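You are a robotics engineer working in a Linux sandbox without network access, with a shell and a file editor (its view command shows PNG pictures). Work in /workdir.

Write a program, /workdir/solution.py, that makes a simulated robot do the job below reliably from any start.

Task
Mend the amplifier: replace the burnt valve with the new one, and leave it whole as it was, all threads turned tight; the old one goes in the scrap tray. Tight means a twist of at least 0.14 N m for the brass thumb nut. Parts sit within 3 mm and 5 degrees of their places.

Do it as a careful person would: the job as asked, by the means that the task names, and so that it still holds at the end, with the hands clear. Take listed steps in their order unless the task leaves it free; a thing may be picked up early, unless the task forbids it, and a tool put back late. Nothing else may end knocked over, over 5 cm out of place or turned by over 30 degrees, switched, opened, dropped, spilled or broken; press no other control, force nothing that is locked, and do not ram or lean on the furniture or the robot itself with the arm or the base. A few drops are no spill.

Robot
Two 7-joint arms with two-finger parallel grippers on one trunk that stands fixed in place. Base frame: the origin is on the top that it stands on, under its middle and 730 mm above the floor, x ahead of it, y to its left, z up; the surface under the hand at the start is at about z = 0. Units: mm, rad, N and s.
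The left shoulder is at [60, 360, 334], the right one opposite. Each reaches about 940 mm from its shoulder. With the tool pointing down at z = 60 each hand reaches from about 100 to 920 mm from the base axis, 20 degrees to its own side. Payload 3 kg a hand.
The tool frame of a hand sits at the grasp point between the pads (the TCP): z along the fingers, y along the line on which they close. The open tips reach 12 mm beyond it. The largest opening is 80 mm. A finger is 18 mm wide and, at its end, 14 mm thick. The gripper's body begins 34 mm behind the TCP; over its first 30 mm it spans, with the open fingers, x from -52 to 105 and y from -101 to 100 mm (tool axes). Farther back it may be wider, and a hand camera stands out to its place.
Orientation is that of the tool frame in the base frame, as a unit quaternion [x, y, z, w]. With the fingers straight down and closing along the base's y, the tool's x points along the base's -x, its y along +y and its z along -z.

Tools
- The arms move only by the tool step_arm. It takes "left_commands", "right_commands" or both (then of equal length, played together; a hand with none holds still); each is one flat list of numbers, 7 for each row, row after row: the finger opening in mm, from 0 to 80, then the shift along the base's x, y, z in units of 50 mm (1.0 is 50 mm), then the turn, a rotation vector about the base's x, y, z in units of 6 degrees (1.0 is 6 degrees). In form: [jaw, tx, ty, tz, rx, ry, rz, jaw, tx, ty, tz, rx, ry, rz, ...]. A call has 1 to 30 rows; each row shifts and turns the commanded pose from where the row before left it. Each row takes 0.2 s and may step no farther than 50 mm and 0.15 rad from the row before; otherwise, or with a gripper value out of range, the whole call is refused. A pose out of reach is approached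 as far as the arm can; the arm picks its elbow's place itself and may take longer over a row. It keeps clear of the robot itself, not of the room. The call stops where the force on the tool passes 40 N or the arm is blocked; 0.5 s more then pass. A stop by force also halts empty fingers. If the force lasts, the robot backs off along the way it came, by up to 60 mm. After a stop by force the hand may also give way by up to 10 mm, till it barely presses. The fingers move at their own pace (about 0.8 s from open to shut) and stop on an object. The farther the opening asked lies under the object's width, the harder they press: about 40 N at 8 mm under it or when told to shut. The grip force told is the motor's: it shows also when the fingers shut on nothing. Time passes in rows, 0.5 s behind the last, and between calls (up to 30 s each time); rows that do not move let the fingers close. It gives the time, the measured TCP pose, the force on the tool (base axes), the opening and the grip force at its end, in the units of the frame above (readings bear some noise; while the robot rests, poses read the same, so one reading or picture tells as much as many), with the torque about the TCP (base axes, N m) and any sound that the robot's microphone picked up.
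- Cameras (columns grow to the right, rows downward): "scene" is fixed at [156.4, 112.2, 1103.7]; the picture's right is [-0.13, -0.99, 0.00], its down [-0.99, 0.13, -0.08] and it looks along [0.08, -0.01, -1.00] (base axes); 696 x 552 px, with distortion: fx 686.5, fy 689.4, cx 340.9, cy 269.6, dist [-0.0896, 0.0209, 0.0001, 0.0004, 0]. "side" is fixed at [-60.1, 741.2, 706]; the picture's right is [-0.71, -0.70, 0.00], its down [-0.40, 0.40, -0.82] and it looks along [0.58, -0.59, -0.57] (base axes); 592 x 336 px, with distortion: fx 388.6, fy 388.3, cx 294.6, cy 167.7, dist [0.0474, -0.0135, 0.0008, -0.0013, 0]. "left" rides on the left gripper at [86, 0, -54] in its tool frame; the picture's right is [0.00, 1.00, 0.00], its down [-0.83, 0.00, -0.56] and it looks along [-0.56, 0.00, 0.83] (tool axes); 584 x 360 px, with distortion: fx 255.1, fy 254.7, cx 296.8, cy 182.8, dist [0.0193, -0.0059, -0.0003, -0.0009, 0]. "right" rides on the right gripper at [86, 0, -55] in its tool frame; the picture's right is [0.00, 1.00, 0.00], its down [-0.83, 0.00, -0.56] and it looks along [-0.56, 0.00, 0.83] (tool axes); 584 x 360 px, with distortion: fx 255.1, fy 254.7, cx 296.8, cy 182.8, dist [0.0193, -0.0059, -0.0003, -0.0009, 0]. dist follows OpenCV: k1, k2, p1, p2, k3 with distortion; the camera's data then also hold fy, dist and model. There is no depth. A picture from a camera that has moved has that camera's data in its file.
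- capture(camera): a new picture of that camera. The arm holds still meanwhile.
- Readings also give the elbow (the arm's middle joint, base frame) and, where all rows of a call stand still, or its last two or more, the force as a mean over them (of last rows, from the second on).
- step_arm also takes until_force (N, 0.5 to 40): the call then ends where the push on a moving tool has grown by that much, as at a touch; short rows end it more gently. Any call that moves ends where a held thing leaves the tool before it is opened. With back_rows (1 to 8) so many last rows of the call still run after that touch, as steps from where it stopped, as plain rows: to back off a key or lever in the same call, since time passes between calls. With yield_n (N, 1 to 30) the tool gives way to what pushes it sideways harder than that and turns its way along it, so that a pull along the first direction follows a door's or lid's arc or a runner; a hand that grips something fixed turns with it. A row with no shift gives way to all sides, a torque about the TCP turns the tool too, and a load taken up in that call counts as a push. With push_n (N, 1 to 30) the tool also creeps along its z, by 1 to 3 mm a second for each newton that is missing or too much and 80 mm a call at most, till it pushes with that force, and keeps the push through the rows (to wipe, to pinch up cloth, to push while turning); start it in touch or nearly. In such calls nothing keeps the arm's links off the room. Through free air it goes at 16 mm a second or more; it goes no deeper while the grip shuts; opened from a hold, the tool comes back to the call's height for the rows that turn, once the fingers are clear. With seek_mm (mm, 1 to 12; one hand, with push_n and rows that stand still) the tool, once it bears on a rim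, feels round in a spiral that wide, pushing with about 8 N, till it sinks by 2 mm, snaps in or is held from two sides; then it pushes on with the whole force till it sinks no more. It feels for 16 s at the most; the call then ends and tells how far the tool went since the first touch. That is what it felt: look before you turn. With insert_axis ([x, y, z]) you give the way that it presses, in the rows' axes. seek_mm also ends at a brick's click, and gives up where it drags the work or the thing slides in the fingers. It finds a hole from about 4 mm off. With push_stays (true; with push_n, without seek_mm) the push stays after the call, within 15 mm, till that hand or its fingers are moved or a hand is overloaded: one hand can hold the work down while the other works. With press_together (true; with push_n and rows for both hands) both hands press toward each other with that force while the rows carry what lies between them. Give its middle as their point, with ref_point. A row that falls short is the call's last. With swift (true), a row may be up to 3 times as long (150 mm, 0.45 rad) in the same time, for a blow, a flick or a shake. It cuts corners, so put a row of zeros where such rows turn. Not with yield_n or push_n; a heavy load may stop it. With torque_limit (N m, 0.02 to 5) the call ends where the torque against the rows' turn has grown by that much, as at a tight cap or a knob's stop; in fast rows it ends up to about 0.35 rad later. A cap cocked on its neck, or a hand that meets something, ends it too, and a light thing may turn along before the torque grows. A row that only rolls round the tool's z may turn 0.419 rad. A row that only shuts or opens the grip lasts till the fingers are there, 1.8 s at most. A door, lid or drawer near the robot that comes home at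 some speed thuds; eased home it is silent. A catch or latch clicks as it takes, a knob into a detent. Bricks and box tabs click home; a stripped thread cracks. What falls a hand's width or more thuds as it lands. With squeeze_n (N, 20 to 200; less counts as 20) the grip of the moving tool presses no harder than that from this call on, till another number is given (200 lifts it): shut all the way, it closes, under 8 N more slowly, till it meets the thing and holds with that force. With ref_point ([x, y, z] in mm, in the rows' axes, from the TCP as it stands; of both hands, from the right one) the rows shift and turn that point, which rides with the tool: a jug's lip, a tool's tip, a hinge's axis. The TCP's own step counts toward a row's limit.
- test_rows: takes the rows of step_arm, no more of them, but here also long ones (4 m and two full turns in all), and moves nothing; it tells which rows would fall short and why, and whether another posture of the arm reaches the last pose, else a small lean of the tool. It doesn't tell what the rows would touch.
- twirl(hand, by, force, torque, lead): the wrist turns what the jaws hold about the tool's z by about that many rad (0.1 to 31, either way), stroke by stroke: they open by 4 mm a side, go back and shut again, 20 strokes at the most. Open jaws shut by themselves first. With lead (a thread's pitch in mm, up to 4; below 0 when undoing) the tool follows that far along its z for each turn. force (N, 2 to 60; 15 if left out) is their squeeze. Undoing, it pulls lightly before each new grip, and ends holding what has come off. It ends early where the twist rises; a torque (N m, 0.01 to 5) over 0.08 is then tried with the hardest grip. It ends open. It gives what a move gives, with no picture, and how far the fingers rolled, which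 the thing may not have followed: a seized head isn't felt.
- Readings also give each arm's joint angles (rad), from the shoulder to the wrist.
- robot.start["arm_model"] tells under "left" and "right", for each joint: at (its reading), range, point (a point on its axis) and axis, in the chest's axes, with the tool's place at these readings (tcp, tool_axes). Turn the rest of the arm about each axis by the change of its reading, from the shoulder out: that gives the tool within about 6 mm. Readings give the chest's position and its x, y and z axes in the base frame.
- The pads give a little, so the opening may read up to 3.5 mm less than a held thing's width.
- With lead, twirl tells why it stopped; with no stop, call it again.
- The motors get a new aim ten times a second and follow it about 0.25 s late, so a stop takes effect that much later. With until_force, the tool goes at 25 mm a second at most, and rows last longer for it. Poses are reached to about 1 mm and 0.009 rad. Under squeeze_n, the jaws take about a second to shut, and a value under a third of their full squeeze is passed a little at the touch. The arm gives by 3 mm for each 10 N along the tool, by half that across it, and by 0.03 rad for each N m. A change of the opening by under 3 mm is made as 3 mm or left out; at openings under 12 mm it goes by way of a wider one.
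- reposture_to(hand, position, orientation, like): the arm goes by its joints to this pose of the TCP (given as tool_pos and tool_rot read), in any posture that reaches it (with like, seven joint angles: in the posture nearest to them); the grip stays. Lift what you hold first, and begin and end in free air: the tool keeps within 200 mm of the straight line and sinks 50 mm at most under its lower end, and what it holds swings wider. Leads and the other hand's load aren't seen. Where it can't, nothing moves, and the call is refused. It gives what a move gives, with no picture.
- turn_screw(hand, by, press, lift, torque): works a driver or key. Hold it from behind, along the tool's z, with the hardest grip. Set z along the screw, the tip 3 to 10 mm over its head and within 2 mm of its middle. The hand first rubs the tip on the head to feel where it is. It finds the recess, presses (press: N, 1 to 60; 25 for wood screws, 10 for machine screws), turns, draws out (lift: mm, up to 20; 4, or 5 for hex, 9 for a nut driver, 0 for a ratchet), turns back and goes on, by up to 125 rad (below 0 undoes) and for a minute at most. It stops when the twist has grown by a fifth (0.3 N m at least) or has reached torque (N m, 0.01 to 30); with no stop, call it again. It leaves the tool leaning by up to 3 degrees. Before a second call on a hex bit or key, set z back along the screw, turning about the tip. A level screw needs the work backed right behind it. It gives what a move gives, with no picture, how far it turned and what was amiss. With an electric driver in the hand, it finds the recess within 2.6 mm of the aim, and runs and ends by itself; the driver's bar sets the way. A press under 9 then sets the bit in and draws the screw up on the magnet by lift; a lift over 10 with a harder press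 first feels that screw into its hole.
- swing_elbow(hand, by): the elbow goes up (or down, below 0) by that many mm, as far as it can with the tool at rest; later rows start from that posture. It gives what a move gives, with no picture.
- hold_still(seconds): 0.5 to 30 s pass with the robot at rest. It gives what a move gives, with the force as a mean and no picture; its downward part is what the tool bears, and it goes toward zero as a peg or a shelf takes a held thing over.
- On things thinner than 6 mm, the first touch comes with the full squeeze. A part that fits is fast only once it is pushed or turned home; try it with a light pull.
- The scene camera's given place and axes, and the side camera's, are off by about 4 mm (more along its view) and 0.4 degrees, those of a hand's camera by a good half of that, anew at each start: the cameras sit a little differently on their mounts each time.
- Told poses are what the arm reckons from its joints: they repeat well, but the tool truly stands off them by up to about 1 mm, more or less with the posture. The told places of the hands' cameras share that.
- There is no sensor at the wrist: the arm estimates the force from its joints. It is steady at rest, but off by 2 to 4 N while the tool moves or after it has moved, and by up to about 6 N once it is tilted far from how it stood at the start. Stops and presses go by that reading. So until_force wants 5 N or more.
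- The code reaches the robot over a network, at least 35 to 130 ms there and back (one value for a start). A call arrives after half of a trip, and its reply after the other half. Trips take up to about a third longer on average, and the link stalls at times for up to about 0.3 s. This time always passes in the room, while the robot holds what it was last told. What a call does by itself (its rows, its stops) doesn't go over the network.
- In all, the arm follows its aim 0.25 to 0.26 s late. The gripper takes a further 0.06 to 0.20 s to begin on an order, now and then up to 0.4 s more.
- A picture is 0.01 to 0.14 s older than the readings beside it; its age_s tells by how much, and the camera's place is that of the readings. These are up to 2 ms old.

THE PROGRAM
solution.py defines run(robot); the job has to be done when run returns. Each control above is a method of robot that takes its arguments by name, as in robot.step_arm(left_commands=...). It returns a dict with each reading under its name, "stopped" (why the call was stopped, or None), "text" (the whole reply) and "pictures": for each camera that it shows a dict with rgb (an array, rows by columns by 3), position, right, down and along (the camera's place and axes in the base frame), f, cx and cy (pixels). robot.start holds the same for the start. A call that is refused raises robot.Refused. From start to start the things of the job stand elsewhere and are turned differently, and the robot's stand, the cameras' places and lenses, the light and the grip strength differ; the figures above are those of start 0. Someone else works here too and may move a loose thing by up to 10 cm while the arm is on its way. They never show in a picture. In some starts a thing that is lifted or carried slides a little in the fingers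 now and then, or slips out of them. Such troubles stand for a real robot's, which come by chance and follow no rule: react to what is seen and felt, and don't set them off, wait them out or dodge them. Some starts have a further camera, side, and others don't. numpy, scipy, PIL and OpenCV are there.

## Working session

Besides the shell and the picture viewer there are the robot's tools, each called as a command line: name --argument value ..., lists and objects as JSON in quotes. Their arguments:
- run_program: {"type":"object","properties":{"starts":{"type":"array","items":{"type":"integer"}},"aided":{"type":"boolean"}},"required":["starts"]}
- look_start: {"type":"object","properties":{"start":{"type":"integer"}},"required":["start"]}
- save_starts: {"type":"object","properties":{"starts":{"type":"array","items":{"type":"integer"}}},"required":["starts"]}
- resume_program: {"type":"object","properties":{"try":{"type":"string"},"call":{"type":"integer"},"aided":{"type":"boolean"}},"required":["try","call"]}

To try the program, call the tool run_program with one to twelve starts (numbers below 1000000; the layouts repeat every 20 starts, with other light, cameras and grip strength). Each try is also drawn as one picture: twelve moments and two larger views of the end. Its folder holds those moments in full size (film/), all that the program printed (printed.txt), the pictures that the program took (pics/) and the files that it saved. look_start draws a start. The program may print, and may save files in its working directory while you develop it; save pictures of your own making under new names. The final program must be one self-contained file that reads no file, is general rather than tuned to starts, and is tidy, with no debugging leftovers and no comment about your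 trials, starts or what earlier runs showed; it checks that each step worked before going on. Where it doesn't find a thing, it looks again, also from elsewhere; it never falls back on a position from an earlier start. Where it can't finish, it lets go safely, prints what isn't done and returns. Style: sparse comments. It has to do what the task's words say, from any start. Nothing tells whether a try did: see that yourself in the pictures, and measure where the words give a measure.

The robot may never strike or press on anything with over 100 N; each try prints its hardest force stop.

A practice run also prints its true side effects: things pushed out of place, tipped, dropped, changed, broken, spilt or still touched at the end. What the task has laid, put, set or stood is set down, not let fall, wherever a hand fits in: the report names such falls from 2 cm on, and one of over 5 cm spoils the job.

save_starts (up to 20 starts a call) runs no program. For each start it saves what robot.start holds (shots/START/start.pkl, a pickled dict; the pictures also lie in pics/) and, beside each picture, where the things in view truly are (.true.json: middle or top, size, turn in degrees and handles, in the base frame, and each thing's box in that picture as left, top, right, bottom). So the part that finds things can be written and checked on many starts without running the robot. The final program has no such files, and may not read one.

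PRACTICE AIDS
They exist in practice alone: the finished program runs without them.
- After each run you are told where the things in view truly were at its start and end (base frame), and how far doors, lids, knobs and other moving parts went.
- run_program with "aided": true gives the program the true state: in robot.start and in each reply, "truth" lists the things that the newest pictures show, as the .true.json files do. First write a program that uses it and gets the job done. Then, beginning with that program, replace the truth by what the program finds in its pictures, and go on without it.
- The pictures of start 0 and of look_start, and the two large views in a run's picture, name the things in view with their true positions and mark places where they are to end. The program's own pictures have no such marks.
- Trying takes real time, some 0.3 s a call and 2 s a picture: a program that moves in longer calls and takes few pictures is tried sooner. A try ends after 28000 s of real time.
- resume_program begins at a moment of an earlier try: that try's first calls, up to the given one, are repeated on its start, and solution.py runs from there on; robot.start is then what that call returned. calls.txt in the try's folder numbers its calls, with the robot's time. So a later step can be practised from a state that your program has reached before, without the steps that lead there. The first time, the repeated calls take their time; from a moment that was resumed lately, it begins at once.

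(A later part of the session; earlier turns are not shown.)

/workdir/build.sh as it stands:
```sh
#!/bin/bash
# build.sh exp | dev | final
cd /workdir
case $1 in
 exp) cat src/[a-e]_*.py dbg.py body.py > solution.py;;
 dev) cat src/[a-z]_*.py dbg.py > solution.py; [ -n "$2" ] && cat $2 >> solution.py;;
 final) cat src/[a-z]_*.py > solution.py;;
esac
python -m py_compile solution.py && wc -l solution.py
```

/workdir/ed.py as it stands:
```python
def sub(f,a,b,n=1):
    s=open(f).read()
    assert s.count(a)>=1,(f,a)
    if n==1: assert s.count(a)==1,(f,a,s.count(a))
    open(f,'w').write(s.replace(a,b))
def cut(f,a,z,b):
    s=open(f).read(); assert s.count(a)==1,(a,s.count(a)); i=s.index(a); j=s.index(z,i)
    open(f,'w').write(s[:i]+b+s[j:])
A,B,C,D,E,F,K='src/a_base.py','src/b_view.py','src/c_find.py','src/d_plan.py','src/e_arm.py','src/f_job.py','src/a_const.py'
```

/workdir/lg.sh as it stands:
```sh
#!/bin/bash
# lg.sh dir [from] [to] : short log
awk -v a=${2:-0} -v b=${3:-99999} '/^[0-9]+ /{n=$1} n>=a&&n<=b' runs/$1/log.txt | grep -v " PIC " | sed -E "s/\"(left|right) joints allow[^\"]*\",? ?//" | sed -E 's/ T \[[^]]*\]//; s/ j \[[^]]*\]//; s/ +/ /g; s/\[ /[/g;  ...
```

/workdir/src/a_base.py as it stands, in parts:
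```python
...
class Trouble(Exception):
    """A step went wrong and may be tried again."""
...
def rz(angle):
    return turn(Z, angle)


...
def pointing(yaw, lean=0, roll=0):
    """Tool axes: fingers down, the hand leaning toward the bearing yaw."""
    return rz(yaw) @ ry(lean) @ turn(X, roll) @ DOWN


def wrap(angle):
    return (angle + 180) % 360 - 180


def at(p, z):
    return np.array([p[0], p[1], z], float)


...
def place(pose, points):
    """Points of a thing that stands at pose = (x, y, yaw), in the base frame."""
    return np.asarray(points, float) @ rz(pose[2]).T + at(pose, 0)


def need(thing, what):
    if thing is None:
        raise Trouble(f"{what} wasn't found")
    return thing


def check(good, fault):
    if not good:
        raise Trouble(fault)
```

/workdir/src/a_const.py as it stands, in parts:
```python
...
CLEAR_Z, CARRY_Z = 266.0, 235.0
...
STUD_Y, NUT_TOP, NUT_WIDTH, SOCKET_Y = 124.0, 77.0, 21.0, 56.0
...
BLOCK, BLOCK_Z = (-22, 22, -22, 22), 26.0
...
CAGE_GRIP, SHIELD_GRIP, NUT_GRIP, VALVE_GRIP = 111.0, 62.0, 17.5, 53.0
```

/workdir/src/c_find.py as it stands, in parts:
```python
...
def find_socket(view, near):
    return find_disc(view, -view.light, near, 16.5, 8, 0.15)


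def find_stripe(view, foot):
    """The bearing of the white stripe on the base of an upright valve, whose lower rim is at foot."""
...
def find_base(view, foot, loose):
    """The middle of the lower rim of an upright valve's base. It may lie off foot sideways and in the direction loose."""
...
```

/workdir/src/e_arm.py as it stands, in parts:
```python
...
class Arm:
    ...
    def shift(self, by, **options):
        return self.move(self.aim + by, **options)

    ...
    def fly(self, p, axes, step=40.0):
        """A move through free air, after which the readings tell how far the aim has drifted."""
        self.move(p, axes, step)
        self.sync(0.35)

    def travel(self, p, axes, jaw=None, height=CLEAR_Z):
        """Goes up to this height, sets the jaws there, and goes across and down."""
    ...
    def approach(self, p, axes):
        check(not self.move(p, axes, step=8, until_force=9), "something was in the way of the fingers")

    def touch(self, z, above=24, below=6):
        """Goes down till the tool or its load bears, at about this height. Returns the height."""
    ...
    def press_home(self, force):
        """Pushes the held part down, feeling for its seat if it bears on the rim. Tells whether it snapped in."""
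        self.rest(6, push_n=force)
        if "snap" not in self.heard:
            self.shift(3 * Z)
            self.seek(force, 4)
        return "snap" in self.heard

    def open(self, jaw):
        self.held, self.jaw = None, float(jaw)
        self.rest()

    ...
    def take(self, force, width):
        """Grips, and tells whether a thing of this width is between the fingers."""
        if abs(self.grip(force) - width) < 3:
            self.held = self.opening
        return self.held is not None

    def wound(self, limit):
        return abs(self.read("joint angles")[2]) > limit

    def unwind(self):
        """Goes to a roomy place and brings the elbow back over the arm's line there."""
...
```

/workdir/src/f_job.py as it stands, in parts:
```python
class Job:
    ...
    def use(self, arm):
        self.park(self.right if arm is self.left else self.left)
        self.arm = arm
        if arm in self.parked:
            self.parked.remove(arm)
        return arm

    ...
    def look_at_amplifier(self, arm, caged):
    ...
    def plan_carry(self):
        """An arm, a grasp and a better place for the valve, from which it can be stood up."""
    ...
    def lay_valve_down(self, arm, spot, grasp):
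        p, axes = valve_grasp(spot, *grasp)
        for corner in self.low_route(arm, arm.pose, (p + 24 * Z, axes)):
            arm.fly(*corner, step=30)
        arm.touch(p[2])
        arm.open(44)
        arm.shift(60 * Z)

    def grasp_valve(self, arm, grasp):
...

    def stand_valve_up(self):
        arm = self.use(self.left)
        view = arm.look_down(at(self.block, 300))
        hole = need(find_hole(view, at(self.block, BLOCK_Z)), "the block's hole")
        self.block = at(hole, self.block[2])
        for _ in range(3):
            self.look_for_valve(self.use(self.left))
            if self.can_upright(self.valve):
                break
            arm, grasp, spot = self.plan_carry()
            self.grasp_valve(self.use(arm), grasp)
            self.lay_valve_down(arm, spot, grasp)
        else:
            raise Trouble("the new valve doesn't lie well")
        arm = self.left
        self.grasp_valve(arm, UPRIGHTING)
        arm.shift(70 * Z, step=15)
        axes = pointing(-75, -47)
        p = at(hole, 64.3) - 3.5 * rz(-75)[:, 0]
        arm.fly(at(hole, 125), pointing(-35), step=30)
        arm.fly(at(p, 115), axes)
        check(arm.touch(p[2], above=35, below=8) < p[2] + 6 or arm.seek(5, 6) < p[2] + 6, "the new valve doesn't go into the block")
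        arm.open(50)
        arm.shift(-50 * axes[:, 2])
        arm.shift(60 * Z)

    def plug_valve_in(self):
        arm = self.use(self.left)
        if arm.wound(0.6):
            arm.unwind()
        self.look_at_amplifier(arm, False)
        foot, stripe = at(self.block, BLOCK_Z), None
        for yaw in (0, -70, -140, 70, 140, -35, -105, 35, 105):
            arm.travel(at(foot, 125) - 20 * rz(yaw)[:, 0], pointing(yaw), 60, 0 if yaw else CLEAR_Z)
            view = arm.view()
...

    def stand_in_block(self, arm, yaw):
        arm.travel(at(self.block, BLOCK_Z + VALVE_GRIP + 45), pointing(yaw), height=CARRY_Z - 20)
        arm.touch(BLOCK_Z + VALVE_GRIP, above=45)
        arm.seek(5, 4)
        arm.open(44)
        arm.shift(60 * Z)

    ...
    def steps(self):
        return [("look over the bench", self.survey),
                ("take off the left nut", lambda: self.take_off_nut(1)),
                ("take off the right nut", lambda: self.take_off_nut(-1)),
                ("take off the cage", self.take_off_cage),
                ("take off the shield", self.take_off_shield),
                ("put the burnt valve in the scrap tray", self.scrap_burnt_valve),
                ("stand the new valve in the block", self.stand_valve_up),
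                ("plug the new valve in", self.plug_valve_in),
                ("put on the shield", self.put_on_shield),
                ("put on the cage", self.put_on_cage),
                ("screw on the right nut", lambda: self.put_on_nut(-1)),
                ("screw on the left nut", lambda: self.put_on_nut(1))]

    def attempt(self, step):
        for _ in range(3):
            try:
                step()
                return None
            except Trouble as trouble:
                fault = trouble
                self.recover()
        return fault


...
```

View /workdir/start0/pics/000_scene.png

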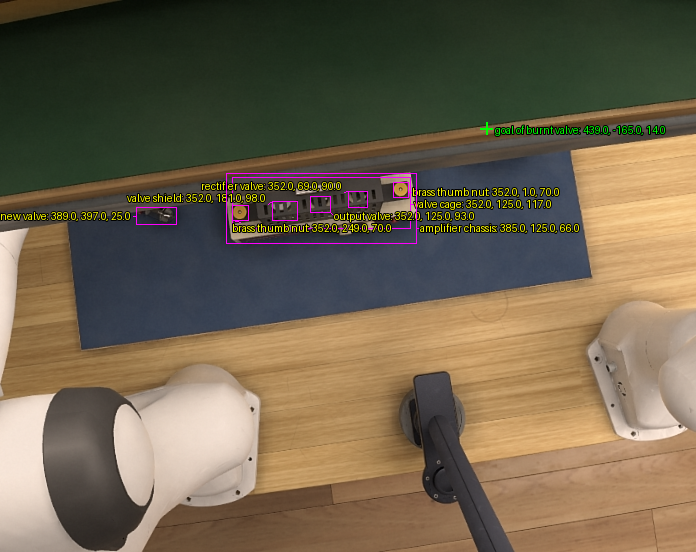

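```bash
cd /workdir && ls runs | tail -20 && ls runs/035_start0 | head -80 && W=170 ./lg.sh 035_start0 | awk '/STATE 6/,/STATE 8/' | cut -c1-200
```

```text
030_start3
030_start5
031_start17
032_start0
032_start14
032_start17
032_start3
032_start5
032_start9
033_start3
034_start3
035_start0
035_start11
035_start18
035_start2
035_start4
035_start5
035_start7
035_start9
036_start3
calls.txt
film
film.png
log.txt
p0002_l_look_down.pkl
p0003_l_survey.pkl
p0005_l_look_down.pkl
p0007_r_look_down.pkl
p0008_r_survey.pkl
p0010_r_look_down.pkl
p0016_r_look_at_end.pkl
p0018_r_close_in_on_nut.pkl
p0020_r_close_in_on_nut.pkl
p0085_l_look_at_end.pkl
p0087_l_close_in_on_nut.pkl
p0089_l_close_in_on_nut.pkl
p0143_l_look_down.pkl
p0160_r_look_down.pkl
p0175_r_look_down.pkl
p0185_r_lay_in_tray.pkl
p0188_r_lay_in_tray.pkl
p0198_l_look_down.pkl
p0201_l_look_down.pkl
p0204_l_look_down.pkl
p0211_l_grasp_valve.pkl
p0213_l_grasp_valve.pkl
p0227_l_look_down.pkl
p0230_l_look_down.pkl
p0234_l_grasp_valve.pkl
p0236_l_grasp_valve.pkl
p0249_l_look_down.pkl
p0252_l_plug_valve_in.pkl
p0254_l_plug_valve_in.pkl
p0256_l_plug_valve_in.pkl
p0265_l_plug_valve_in.pkl
p0276_l_plug_valve_in.pkl
p0287_l_plug_valve_in.pkl
p0309_l_look_down.pkl
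p0312_l_plug_valve_in.pkl
p0314_l_plug_valve_in.pkl
p0316_l_plug_valve_in.pkl
p0325_l_plug_valve_in.pkl
p0341_r_look_down.pkl
p0344_r_put_on_shield.pkl
p0346_r_put_on_shield.pkl
p0363_l_look_down.pkl
p0365_l_put_on_cage.pkl
p0367_l_put_on_cage.pkl
p0382_l_look_at_end.pkl
p0384_l_close_in_on_nut.pkl
p0386_l_close_in_on_nut.pkl
p0392_l_start_nut.pkl
p0474_r_look_at_end.pkl
p0476_r_close_in_on_nut.pkl
p0478_r_close_in_on_nut.pkl
p0484_r_start_nut.pkl
pics
printed.txt
solution.py
state00.pkl
state01.pkl
state02.pkl
state03.pkl
state04.pkl
state05.pkl
state06.pkl
state07.pkl
state08.pkl
state09.pkl
state10.pkl
state11.pkl
STATE 6 call 192
193 295.7 r unwind/travel/fly at [444.2 -176.9 266.9] F [0.1 2.2 0.2] op 49.8 0.1 
194 299.4 r unwind/travel/fly at [479.7 -360.6 398.5] F [0.5 1.6 0.8] op 79.8 0.1 
195 301.1 r use/park/fly at [379.2 -520.6 439.7] F [2.1 0.6 1.2] op 79.8 0.1 
196 303.4 l look_down/travel/fly at [466.5 373.4 265.6] F [0.1 -1.9 -1.9] op 79.8 0.1 
197 304.4 l look_down/travel/fly at [467.1 373.5 206.9] F [0.2 -4.2 -3.2] op 79.8 0.1 
 TRUTH [('burnt valve', [433.0, -167.0, 28.0], -152.0, 93)]
 = find_hole [427.72 374.66 26.] <- ['[426. 374. 26.]']
199 305.4 l look_down/travel/fly at [466.3 373.5 265.8] F [-1.3 -3.2 -3.2] op 79.8 0.0 
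200 306.6 l look_down/travel/fly at [440.5 323.9 376.8] F [1.4 -5.3 -4.6] op 79.8 0.0 
 = find_valve [386.3 393.88 237.5] <- ['[397.83 323.5 468.08]', '[440. -164. 0.]']
202 308.0 l look_down/travel/fly at [426.8 394.8 266.1] F [-0.2 -5.5 -2.8] op 79.8 0.0 
203 308.9 l look_down/travel/fly at [428.1 394.1 207.1] F [0.6 -4.8 -3.7] op 79.8 0.1 
 = find_valve [387.79 395.96 237.] <- ['[386.3 393.88 237.5]', '[440. -164. 0.]']
 = reaches False <- []
 = reaches True <- []
 = plan_carry (<<run_path>.Arm object at 0x7f3ba1cd9160>, (0, 0, 0, 8, 14.5), [437.72 464.66 0.]) <- []
207 312.1 l grasp_valve/travel/fly at [427.5 393.7 266.] F [0.9 -2.9 -4.9] op 79.8 0.1 
208 314.6 l grasp_valve/travel/fly at [405.4 391.4 265.4] F [0.7 -1.3 -1.8] op 43.9 0.0 
209 317.0 l grasp_valve/travel/fly at [383.7 389.6 265.5] F [0.9 -1.5 -1.2] op 43.9 0.1 
210 318.2 l grasp_valve/travel/fly at [383.7 390.1 139.7] F [0.1 -0.9 -0.3] op 43.9 0.1 
 = find_valve [389.25 397.2 237.] <- ['[387.79 395.96 237.]']
212 319.4 l grasp_valve/travel/fly at [384.3 390.1 75.1] F [-1.7 -3.5 -0.8] op 43.9 0.0 
 = find_valve [388.73 397.61 236.] <- ['[387.79 395.96 237.]']
214 321.5 l stand_valve_up/grasp_valve/approach {'until_force': 9} at [383.8 388.9 39.5] F [-0.2 -0.3 -0.5] op 43.9 0.1 
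215 323.0 l grasp_valve/take/grip {'squeeze_n': 30} at [383.5 389.3 39.5] F [-1.1 0.1 -0.9] op 25.2 27.0 
216 324.0 l stand_valve_up/lay_valve_down/fly at [382.7 389.5 70.] F [1.6 -0.6 -3.] op 25.2 27.3 
217 326.4 l stand_valve_up/lay_valve_down/fly at [414.5 427.1 69.7] F [-2.5 -0.9 -2.8] op 25.2 27.4 
218 328.8 l stand_valve_up/lay_valve_down/fly at [446.5 464.6 69.5] F [-1.1 -1.9 0.2] op 25.2 27.4 
219 329.5 l stand_valve_up/lay_valve_down/fly at [446.6 465.1 63.5] F [-1.4 -2.8 0.] op 25.2 27.0 
220 331.4 l lay_valve_down/g/touch {'until_force': 5.5} at [445.8 464.9 39.6] F [0. -3.1 0.5] op 25.2 27.1 ['stop 6 : the force on the tool changed by as much as was aske
 = touch 39.6 <- []
221 332.5 l stand_valve_up/lay_valve_down/open at [445.8 464.9 39.6] F [0.1 -2.4 -0.7] op 44.1 0.0 
222 333.5 l attempt/stand_valve_up/lay_valve_down at [445.8 465. 99.7] F [1.2 -1. -2.4] op 44.1 0.1 
223 335.9 l unwind/travel/fly at [446.6 464.5 266.] F [-0.8 -2. -1.3] op 44.1 0.0 
224 338.0 l unwind/travel/fly at [480. 360.9 399.7] F [0.3 -1.8 -1.1] op 80.0 0.1 
225 340.1 l stand_valve_up/look_for_valve/unwind reposture_to at [480.1 361.3 399.6] F [0.8 -2.4 0.1] op 80.0 0.0 
226 341.8 l look_down/travel/fly at [440.6 324. 376.8] F [1.6 -4.2 -3.1] op 80.0 0.0 
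 TRUTH [('new valve', [436.0, 465.0, 25.0], 0.0, 92)]
 = find_valve [437.8 464.2 2.] <- ['[397.64 322.89 468.38]', '[440. -164. 0.]']
228 344.3 l look_down/travel/fly at [478.2 463.8 266.2] F [-0.9 -3.1 -4.2] op 80.0 0.1 
229 345.3 l look_down/travel/fly at [478.4 464.1 206.3] F [1.1 -4.5 -2.3] op 80.0 0.1 
 = find_valve [438.4 464.55 3.] <- ['[437.8 464.2 2.]', '[440. -164. 0.]']
231 346.6 l grasp_valve/travel/fly at [478.5 463.7 266.2] F [0.5 -3. -2.7] op 80.0 0.1 
232 347.5 l grasp_valve/travel/fly at [452.2 464.9 266.5] F [1.2 -4.6 -3.2] op 58.2 0.1 
233 348.9 l grasp_valve/travel/fly at [451.4 464.4 128.1] F [0.1 -1.9 -3.4] op 44.1 0.1 
 = find_valve [437.56 464.68 1.5] <- ['[438.4 464.55 3.]']
235 349.9 l grasp_valve/travel/fly at [451. 464.8 63.6] F [-0.7 -4.3 -3.4] op 44.1 0.0 
 = find_valve [435.97 464.69 2.] <- ['[437.56 464.68 1.5]']
237 352.0 l stand_valve_up/grasp_valve/approach {'until_force': 9} at [449. 464.6 28.1] F [1.7 -3.2 -3.] op 44.1 0.0 
238 353.6 l grasp_valve/take/grip {'squeeze_n': 30} at [449. 464.5 28.2] F [1.1 -3. -3.1] op 26.7 27.3 
239 355.2 l attempt/stand_valve_up at [448.8 464.9 98.2] F [-0.6 -6.3 -5.8] op 26.7 27.9 
240 357.4 l attempt/stand_valve_up/fly at [448.4 464.7 125.4] F [-1.1 -0.8 -1.8] op 26.7 26.9 
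241 359.9 l attempt/stand_valve_up/fly at [427.4 377.6 115.7] F [3.1 -0.2 -3.1] op 26.7 27.8 
242 360.7 l stand_valve_up/g/touch at [427.5 377.2 99.5] F [2.5 -2.8 -1.9] op 26.7 27.7 
243 363.1 l stand_valve_up/g/touch {'until_force': 5.5} at [427.7 377.6 64.6] F [2.8 -0.3 -1.6] op 26.7 27.5 ['stop 9 : the force on the tool changed by as much as was as
 = touch 64.6 <- []
244 364.0 l attempt/stand_valve_up/open at [427.7 377.6 64.5] F [3.2 -0.5 -2.1] op 49.8 0.1 
245 365.0 l attempt/stand_valve_up at [417.8 412.8 99.] F [3. -3.1 -3.1] op 49.8 0.0 
246 366.7 l attempt/stand_valve_up at [417.5 413.1 158.2] F [3.1 -2.3 -2.9] op 49.8 0.1 
STATE 7 call 246
247 367.9 l look_down/travel/fly at [418.1 413.7 265.8] F [1.2 -2.3 -3.7] op 49.8 0.0 
248 371.4 l look_down/travel/fly at [433.9 123.6 335.9] F [-0.4 -2.5 -3.7] op 79.8 0.1 
 TRUTH [('new valve', [428.0, 374.0, 52.0], 105.0, 0)]
 = fit_chassis [352.32 124.11 -0.06] <- ['[352.13 124.64 -0.19]']
250 373.4 l plug_valve_in/travel/fly at [407.3 374.6 265.9] F [1.8 -2.9 -2.8] op 59.6 0.0 
251 374.8 l plug_valve_in/travel/fly at [407.9 374.1 125.4] F [-0.3 1. -0.4] op 59.6 0.1 
 = find_base [427.17 373.66 26.02] <- ['[427.72 374.66 26.]']
 = find_stripe None <- ['[427.17 373.66 26.02]']
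253 377.4 l plug_valve_in/travel/fly at [420.8 393.7 124.4] F [-2.5 -1.7 -2.7] op 59.6 0.0 
 = find_base [428.6 375.29 26.01] <- ['[427.72 374.66 26.]']
 = find_stripe None <- ['[428.6 375.29 26.01]']
255 380.1 l plug_valve_in/travel/fly at [442.2 387.4 124.6] F [-0.3 -1.2 -1.9] op 59.6 0.1 
 = find_base [430.19 375.05 26.01] <- ['[427.72 374.66 26.]']
 = find_stripe 13.67 <- ['[430.19 375.05 26.01]']
257 381.1 l plug_valve_in/travel/fly at [427.6 375. 115.3] F [0.2 0.1 -1.6] op 45.8 0.1 
258 383.1 l attempt/plug_valve_in/approach {'until_force': 9} at [427.9 375.1 78.8] F [0.3 -1.3 -1.2] op 45.8 0.0 
259 384.6 l plug_valve_in/take/grip {'squeeze_n': 45} at [427.8 375.2 78.7] F [0.3 -1.3 -1.3] op 26.7 39.6 
260 386.0 l attempt/plug_valve_in at [427.6 374.4 103.5] F [-0.3 -3. -2.7] op 26.7 40.1 
261 387.3 l plug_valve_in/travel/fly at [427.4 374.1 214.7] F [0.4 -1.7 -2.3] op 26.7 40.1 
262 390.3 l plug_valve_in/travel/fly at [390.5 278. 214.9] F [-0.7 0. -1.] op 26.7 40.3 
263 393.2 l plug_valve_in/travel/fly at [353. 179.9 215.4] F [0.9 -0.8 -2.7] op 26.7 40.3 
264 394.0 l plug_valve_in/travel/fly at [352.4 180. 190.1] F [-0.3 -1.6 -0.7] op 26.7 40.2 
 TRUTH [('new valve', [352.0, 181.0, 164.0], -89.0, 1)]
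 = find_socket [353.23 180.56 64.] <- ['[352.38 180.11 64.]']
 = find_base [349.3 177.42 142.44] <- ['[352.4 180. 137.1]']
 = find_stripe -180.64 <- ['[349.3 177.42 142.44]']
266 394.9 l attempt/plug_valve_in/fly at [356.9 184.2 165.] F [-0.5 -3.1 -1.3] op 26.7 39.9 
267 395.7 l plug_valve_in/g/touch at [356.7 183.3 154.6] F [-1. 0. 0.9] op 26.7 40.8 
268 397.9 l plug_valve_in/g/touch {'until_force': 5.5} at [357.3 183.2 127.1] F [-1. -1.2 -0.7] op 26.7 40.4 ['stop 8 : the force on the tool changed by as much as was as
269 398.6 l plug_valve_in/g/touch at [357.5 183.2 127.1] F [-1.3 -0.7 2.] op 26.7 40.3 
270 399.4 l plug_valve_in/g/touch at [356.8 183.4 127.1] F [0.8 -1.8 -1.5] op 26.7 40.2 
 = touch 127.1 <- []
271 401.2 l attempt/plug_valve_in/press_home {'push_n': 25} at [358.8 182.8 127.] F [-5.6 -0.1 24.8] op 26.7 39.8 
272 401.9 l attempt/plug_valve_in/press_home at [358.8 182.7 126.9] F [0.3 -1.6 15.6] op 26.7 40.3 
273 413.0 l press_home/g/seek {'push_n': 25, 'seek_mm': 4, 'insert_axis': [0, 0, -1]} at [356.5 180.6 117.8] F [-3.5 -3.7 2.2] op 26.7 39.7 ['the left tool went since the
 = seek 117.8 <- []
274 414.9 l attempt/plug_valve_in at [355.9 180.7 136.8] F [0.1 -2.4 -4.3] op 26.7 40.6 
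275 415.8 l attempt/plug_valve_in/fly at [352.4 180.6 189.5] F [-0.2 -2.8 -2.7] op 26.7 39.6 
 TRUTH [('new valve', [351.0, 181.0, 163.0], -88.0, 3)]
 = find_socket [353.31 180.57 64.] <- ['[352.38 180.11 64.]']
 = find_base [347.48 177.77 141.76] <- ['[352.4 180.6 136.5]']
 = find_stripe -179.33 <- ['[347.48 177.77 141.76]']
277 416.9 l attempt/plug_valve_in/fly at [358.5 182.6 164.7] F [1.1 -2. -0.7] op 26.7 40.4 
278 417.6 l plug_valve_in/g/touch at [357.7 182.9 153.6] F [-1. -1.1 -2.8] op 26.7 40.2 
279 419.7 l plug_valve_in/g/touch {'until_force': 5.5} at [358.6 183.3 127.] F [-0.8 -1.5 -0.4] op 26.7 40.3 ['stop 8 : the force on the tool changed by as much as was as
280 420.5 l plug_valve_in/g/touch at [358.8 183.3 127.] F [-1.1 -1.5 2.4] op 26.7 40.3 
281 421.2 l plug_valve_in/g/touch at [358.1 183.4 127.] F [-0.9 -0.9 -0.3] op 26.7 39.6 
 = touch 127.0 <- []
282 423.0 l attempt/plug_valve_in/press_home {'push_n': 25} at [359.6 182.9 126.9] F [-3.7 0.1 26.] op 26.7 39.7 
283 423.8 l attempt/plug_valve_in/press_home at [359.5 182.8 126.7] F [-0.6 -1.8 14.4] op 26.7 39.5 
284 428.4 l press_home/g/seek {'push_n': 25, 'seek_mm': 4, 'insert_axis': [0, 0, -1]} at [357.2 181.2 118.6] F [0.9 -1.6 4.1] op 26.7 39.7 ['the left tool went since the 
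 = seek 118.6 <- []
285 429.9 l attempt/plug_valve_in at [357.3 181.1 138.2] F [0. -2.5 -3.3] op 26.7 39.8 
286 430.9 l attempt/plug_valve_in/fly at [352.4 180.2 189.1] F [-0.7 -1.4 -4.] op 26.7 39.8 
 TRUTH [('new valve', [351.0, 181.0, 164.0], -90.0, 4)]
 = find_socket [353.49 180.83 64.] <- ['[352.38 180.11 64.]']
 = find_base [347.31 177.55 141.6] <- ['[352.4 180.2 136.1]']
 = find_stripe -180.16 <- ['[347.31 177.55 141.6]']
288 431.9 l attempt/plug_valve_in/fly at [359. 183. 164.6] F [-1.8 -2.5 -1.9] op 26.7 40.3 
289 432.7 l plug_valve_in/g/touch at [358.9 183.2 154.1] F [0.8 -1. -1.8] op 26.7 39.9 
290 434.8 l plug_valve_in/g/touch {'until_force': 5.5} at [358.8 183.5 126.7] F [2.6 -1.4 -1.2] op 26.7 39.8 ['stop 8 : the force on the tool changed by as much as was as
291 435.6 l plug_valve_in/g/touch at [359.1 183.5 126.7] F [2.5 -1.4 1.5] op 26.7 40.2 
292 436.3 l plug_valve_in/g/touch at [359. 183.5 126.7] F [2.7 -1.6 -1.2] op 26.7 40.4 
 = touch 126.7 <- []
293 438.1 l attempt/plug_valve_in/press_home {'push_n': 25} at [360. 183.5 126.7] F [-2.3 1.4 25.3] op 26.7 40.2 
294 438.9 l attempt/plug_valve_in/press_home at [359.7 183.5 126.6] F [1.2 -1.7 14.5] op 26.7 40.3 
295 443.3 l press_home/g/seek {'push_n': 25, 'seek_mm': 4, 'insert_axis': [0, 0, -1]} at [357.4 181.2 118.4] F [-0.5 -2.2 2.8] op 26.7 39.6 ['the left tool went since the
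 = seek 118.4 <- []
296 444.9 l attempt/plug_valve_in at [357.1 181.5 138.1] F [0.5 -2. -4.8] op 26.7 40.4 
297 445.9 l attempt/plug_valve_in/fly at [351.9 180.3 189.4] F [1.6 -1. -4.4] op 26.7 39.5 
!!! TROUBLE ("the new valve doesn't go into its socket",) ['attempt', 'plug_valve_in']
298 446.6 l stand_in_block/travel/fly at [352.7 180.3 215.] F [0. -3.6 -2.6] op 26.7 39.7 
299 449.6 l stand_in_block/travel/fly at [389.1 276.7 214.5] F [1.6 -1.5 -2.] op 26.7 40.3 
300 452.6 l stand_in_block/travel/fly at [427.8 374.6 214.5] F [0.7 -1. -1.7] op 26.7 40.5 
301 454.0 l stand_in_block/travel/fly at [428.2 374.3 123.6] F [-0.4 -2.3 -1.4] op 26.7 40.3 
302 456.9 l stand_in_block/g/touch {'until_force': 5.5} at [428.1 374.7 78.] F [-0.7 -1.8 -1.5] op 26.7 40.7 ['stop 11 : the force on the tool changed by as much as was a
 = touch 78.0 <- []
303 473.9 l stand_in_block/g/seek {'push_n': 5, 'seek_mm': 4, 'insert_axis': [0, 0, -1]} at [429. 375.7 77.8] F [-1.4 -2.2 3.] op 26.7 40.5 ['the left tool went since the
 = seek 77.8 <- []
304 475.3 l recover/stand_in_block/open at [428.8 375.6 77.7] F [-0.7 -2.6 -0.5] op 43.7 0.0 
305 476.2 l attempt/recover/stand_in_block at [428.6 374.9 137.6] F [0.6 -0.3 -2.] op 43.7 0.0 
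306 477.4 l look_down/travel/fly at [428.1 375.1 265.3] F [0.5 -1.9 -3.7] op 43.7 0.0 
307 479.8 l look_down/travel/fly at [430.2 249.1 301.5] F [0.7 0.5 -2.7] op 79.8 0.1 
308 482.4 l look_down/travel/fly at [432.3 123.2 336.6] F [0.6 -0.8 -3.6] op 79.8 0.1 
 TRUTH [('new valve', [428.0, 375.0, 52.0], 102.0, 0)]
 = fit_chassis [352.41 124.2 -0.11] <- ['[352.32 124.11 -0.06]']
310 484.2 l plug_valve_in/travel/fly at [407.2 374.4 265.1] F [-0.4 -2.4 -1.5] op 59.6 0.1 
311 485.6 l plug_valve_in/travel/fly at [406.9 374.7 125.4] F [1.5 -1.8 0.9] op 59.6 0.0 
 = find_base [427.32 374.39 26.02] <- ['[427.72 374.66 26.]']
 = find_stripe None <- ['[427.32 374.39 26.02]']
313 488.2 l plug_valve_in/travel/fly at [420.9 393. 124.4] F [-0.9 -2.4 -0.9] op 59.6 0.1 
 = find_base [428.44 376.55 26.01] <- ['[427.72 374.66 26.]']
 = find_stripe None <- ['[428.44 376.55 26.01]']
315 490.9 l plug_valve_in/travel/fly at [442.3 387.3 124.8] F [-0.1 -2.4 -1.2] op 59.6 0.1 
 = find_base [430.06 376.43 26.01] <- ['[427.72 374.66 26.]']
 = find_stripe 10.89 <- ['[430.06 376.43 26.01]']
317 492.0 l plug_valve_in/travel/fly at [427.4 374.4 114.9] F [0.1 -2.7 0.3] op 43.7 0.0 
318 494.0 l attempt/plug_valve_in/approach {'until_force': 9} at [427. 373.9 78.8] F [-0.3 -1.8 -0.2] op 43.7 0.1 
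319 494.9 l plug_valve_in/take/grip {'squeeze_n': 45} at [426.9 374. 78.8] F [-0.2 -1.7 -0.2] op 26.7 39.8 
320 496.3 l attempt/plug_valve_in at [427.5 374.1 103.3] F [-0.5 1.4 -2.1] op 26.7 40.1 
321 497.7 l plug_valve_in/travel/fly at [427. 374. 214.8] F [0.8 -1.9 -2.] op 26.7 39.8 
322 500.6 l plug_valve_in/travel/fly at [390.2 277.4 215.] F [1.7 -0.3 -2.5] op 26.7 39.8 
323 503.8 l plug_valve_in/travel/fly at [352.7 179.9 214.4] F [1.8 -2. -2.5] op 26.7 40.4 
324 504.6 l plug_valve_in/travel/fly at [352.9 180.1 189.6] F [-0.2 -0.5 -0.5] op 26.7 39.2 
 TRUTH [('new valve', [352.0, 179.0, 164.0], -89.0, 1)]
 = find_socket [353.07 180.58 64.] <- ['[352.52 180.2 64.]']
 = find_base [347.95 175.66 143.18] <- ['[352.9 180.1 136.6]']
 = find_stripe -179.25 <- ['[347.95 175.66 143.18]']
326 505.5 l attempt/plug_valve_in/fly at [358.2 185.1 164.6] F [0.5 -2.2 -0.7] op 26.7 40.0 
327 506.3 l plug_valve_in/g/touch at [358.1 185. 153.8] F [-0.2 -0.6 0.1] op 26.7 40.1 
328 508.4 l plug_valve_in/g/touch {'until_force': 5.5} at [358.6 184.8 127.2] F [0.7 -0.9 -1.6] op 26.7 40.0 ['stop 8 : the force on the tool changed by as much as was as
329 509.1 l plug_valve_in/g/touch at [358.7 184.8 127.2] F [0. -0.7 1.2] op 26.7 39.7 
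330 509.9 l plug_valve_in/g/touch at [358.7 184.8 127.2] F [0.4 -0.6 -1.3] op 26.7 40.0 
 = touch 127.2 <- []
331 511.7 l attempt/plug_valve_in/press_home {'push_n': 25} at [359.5 184.9 126.9] F [-4.4 0.7 26.2] op 26.7 40.2 
332 512.5 l attempt/plug_valve_in/press_home at [359.5 185. 126.6] F [-0.7 -1. 15.] op 26.7 40.1 
333 523.7 l press_home/g/seek {'push_n': 25, 'seek_mm': 4, 'insert_axis': [0, 0, -1]} at [355.9 182.4 113.5] F [-2.1 -3.3 1.1] op 26.7 40.4 ['the left tool went since the
 = seek 113.5 <- []
334 524.9 l attempt/plug_valve_in/open at [355.9 182.4 113.5] F [-0.8 -2.9 -0.6] op 39.7 0.1 
335 525.8 l attempt/plug_valve_in at [356.5 183.1 173.5] F [-0.8 -2.9 -3.7] op 39.7 0.1 
STATE 8 call 335
```

```bash
cd /workdir && cat > /tmp/e.py <<'EOF'
from ed import *
cut(F,"    def plug_valve_in(self):","    def stand_in_block(",'''    def look_at_block(self, arm, yaw, height=0):
        """Whether the valve stands in the block, and the bearing of its stripe if that shows from this side."""
        foot = at(self.block, BLOCK_Z)
        arm.travel(at(foot, 125) - 20 * rz(yaw)[:, 0], pointing(yaw), 60, height)
        view = arm.view()
        seen = find_base(view, foot, X)
        return seen is not None, find_stripe(view, foot if seen is None else seen)

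    def look_for_stripe(self, arm):
        for yaw in (0, -70, -140, 70, 140, -35, -105, 35, 105):
            _, stripe = self.look_at_block(arm, yaw, 0 if yaw else CLEAR_Z)
            if stripe is not None and abs(wrap(stripe - 180 - yaw)) > 25:
                _, stripe = self.look_at_block(arm, np.clip(wrap(stripe - 180), -145, 145))
            if stripe is not None:
                return stripe
        raise Trouble("the new valve's stripe wasn't found")

    def plug_valve_in(self, arm):
        if arm.wound(0.6):
            arm.unwind()
        self.look_at_amplifier(arm, False)
        stripe = self.look_for_stripe(arm)
        yaw = min((wrap(stripe - 180 + aside) for aside in (-40, 40)), key=abs)
        arm.travel(at(self.block, 115), pointing(yaw), 44, 0)
        arm.approach(at(self.block, BLOCK_Z + VALVE_GRIP), pointing(yaw))
        self.put_down = lambda arm: self.stand_in_block(arm, yaw)
        check(arm.take(45, 26.5), "the fingers missed the new valve")
        arm.shift(25 * Z, step=8)
        socket = place(self.amp, (0, SOCKET_Y, 64))
        arm.travel(at(socket, 190), pointing(wrap(yaw + self.amp[2] + 180 - stripe)), height=CARRY_Z - 20)
        for _ in range(3):
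            view = arm.view()
            seen = find_socket(view, socket)
            foot = need(find_base(view, arm.tcp - VALVE_GRIP * Z, Z), "the new valve")
            error = wrap(self.amp[2] + 180 - need(find_stripe(view, foot), "the new valve's stripe"))
            error -= np.clip(error, -4, 4) / 2
            p = (socket if seen is None else seen) - rz(error) @ (foot - arm.tcp)
            arm.fly(at(p, 165), rz(error) @ arm.axes)
            arm.touch(114, above=40)
            if arm.press_home(25):
                arm.open(40)
                return arm.shift(60 * Z)
            arm.shift(20 * Z, step=4)
            arm.fly(at(socket, 190), arm.aim_axes)
        raise Trouble("the new valve doesn't go into its socket")

    def fit_new_valve(self):
        arm = self.use(self.left)
        if self.valve is None or not self.look_at_block(arm, 0, CLEAR_Z)[0]:
            self.stand_valve_up(arm)
        self.plug_valve_in(arm)

''')
sub(F,'''    def stand_valve_up(self):
        arm = self.use(self.left)
''','''    def stand_valve_up(self, arm):
''')
sub(F,'''            arm, grasp, spot = self.plan_carry()
            self.grasp_valve(self.use(arm), grasp)
            self.lay_valve_down(arm, spot, grasp)
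        else:
            raise Trouble("the new valve doesn't lie well")
        arm = self.left
''','''            carrier, grasp, spot = self.plan_carry()
            self.grasp_valve(self.use(carrier), grasp)
            self.lay_valve_down(carrier, spot, grasp)
        else:
            raise Trouble("the new valve doesn't lie well")
''')
sub(F,'''                ("stand the new valve in the block", self.stand_valve_up),
                ("plug the new valve in", self.plug_valve_in),
''','''                ("plug the new valve in", self.fit_new_valve),
''')
sub(F,'''    def attempt(self, step):
        for _ in range(3):''','''    def attempt(self, step):
        for _ in range(5):''')
EOF
python /tmp/e.py && ./build.sh dev
```

```text
1352 solution.py
```

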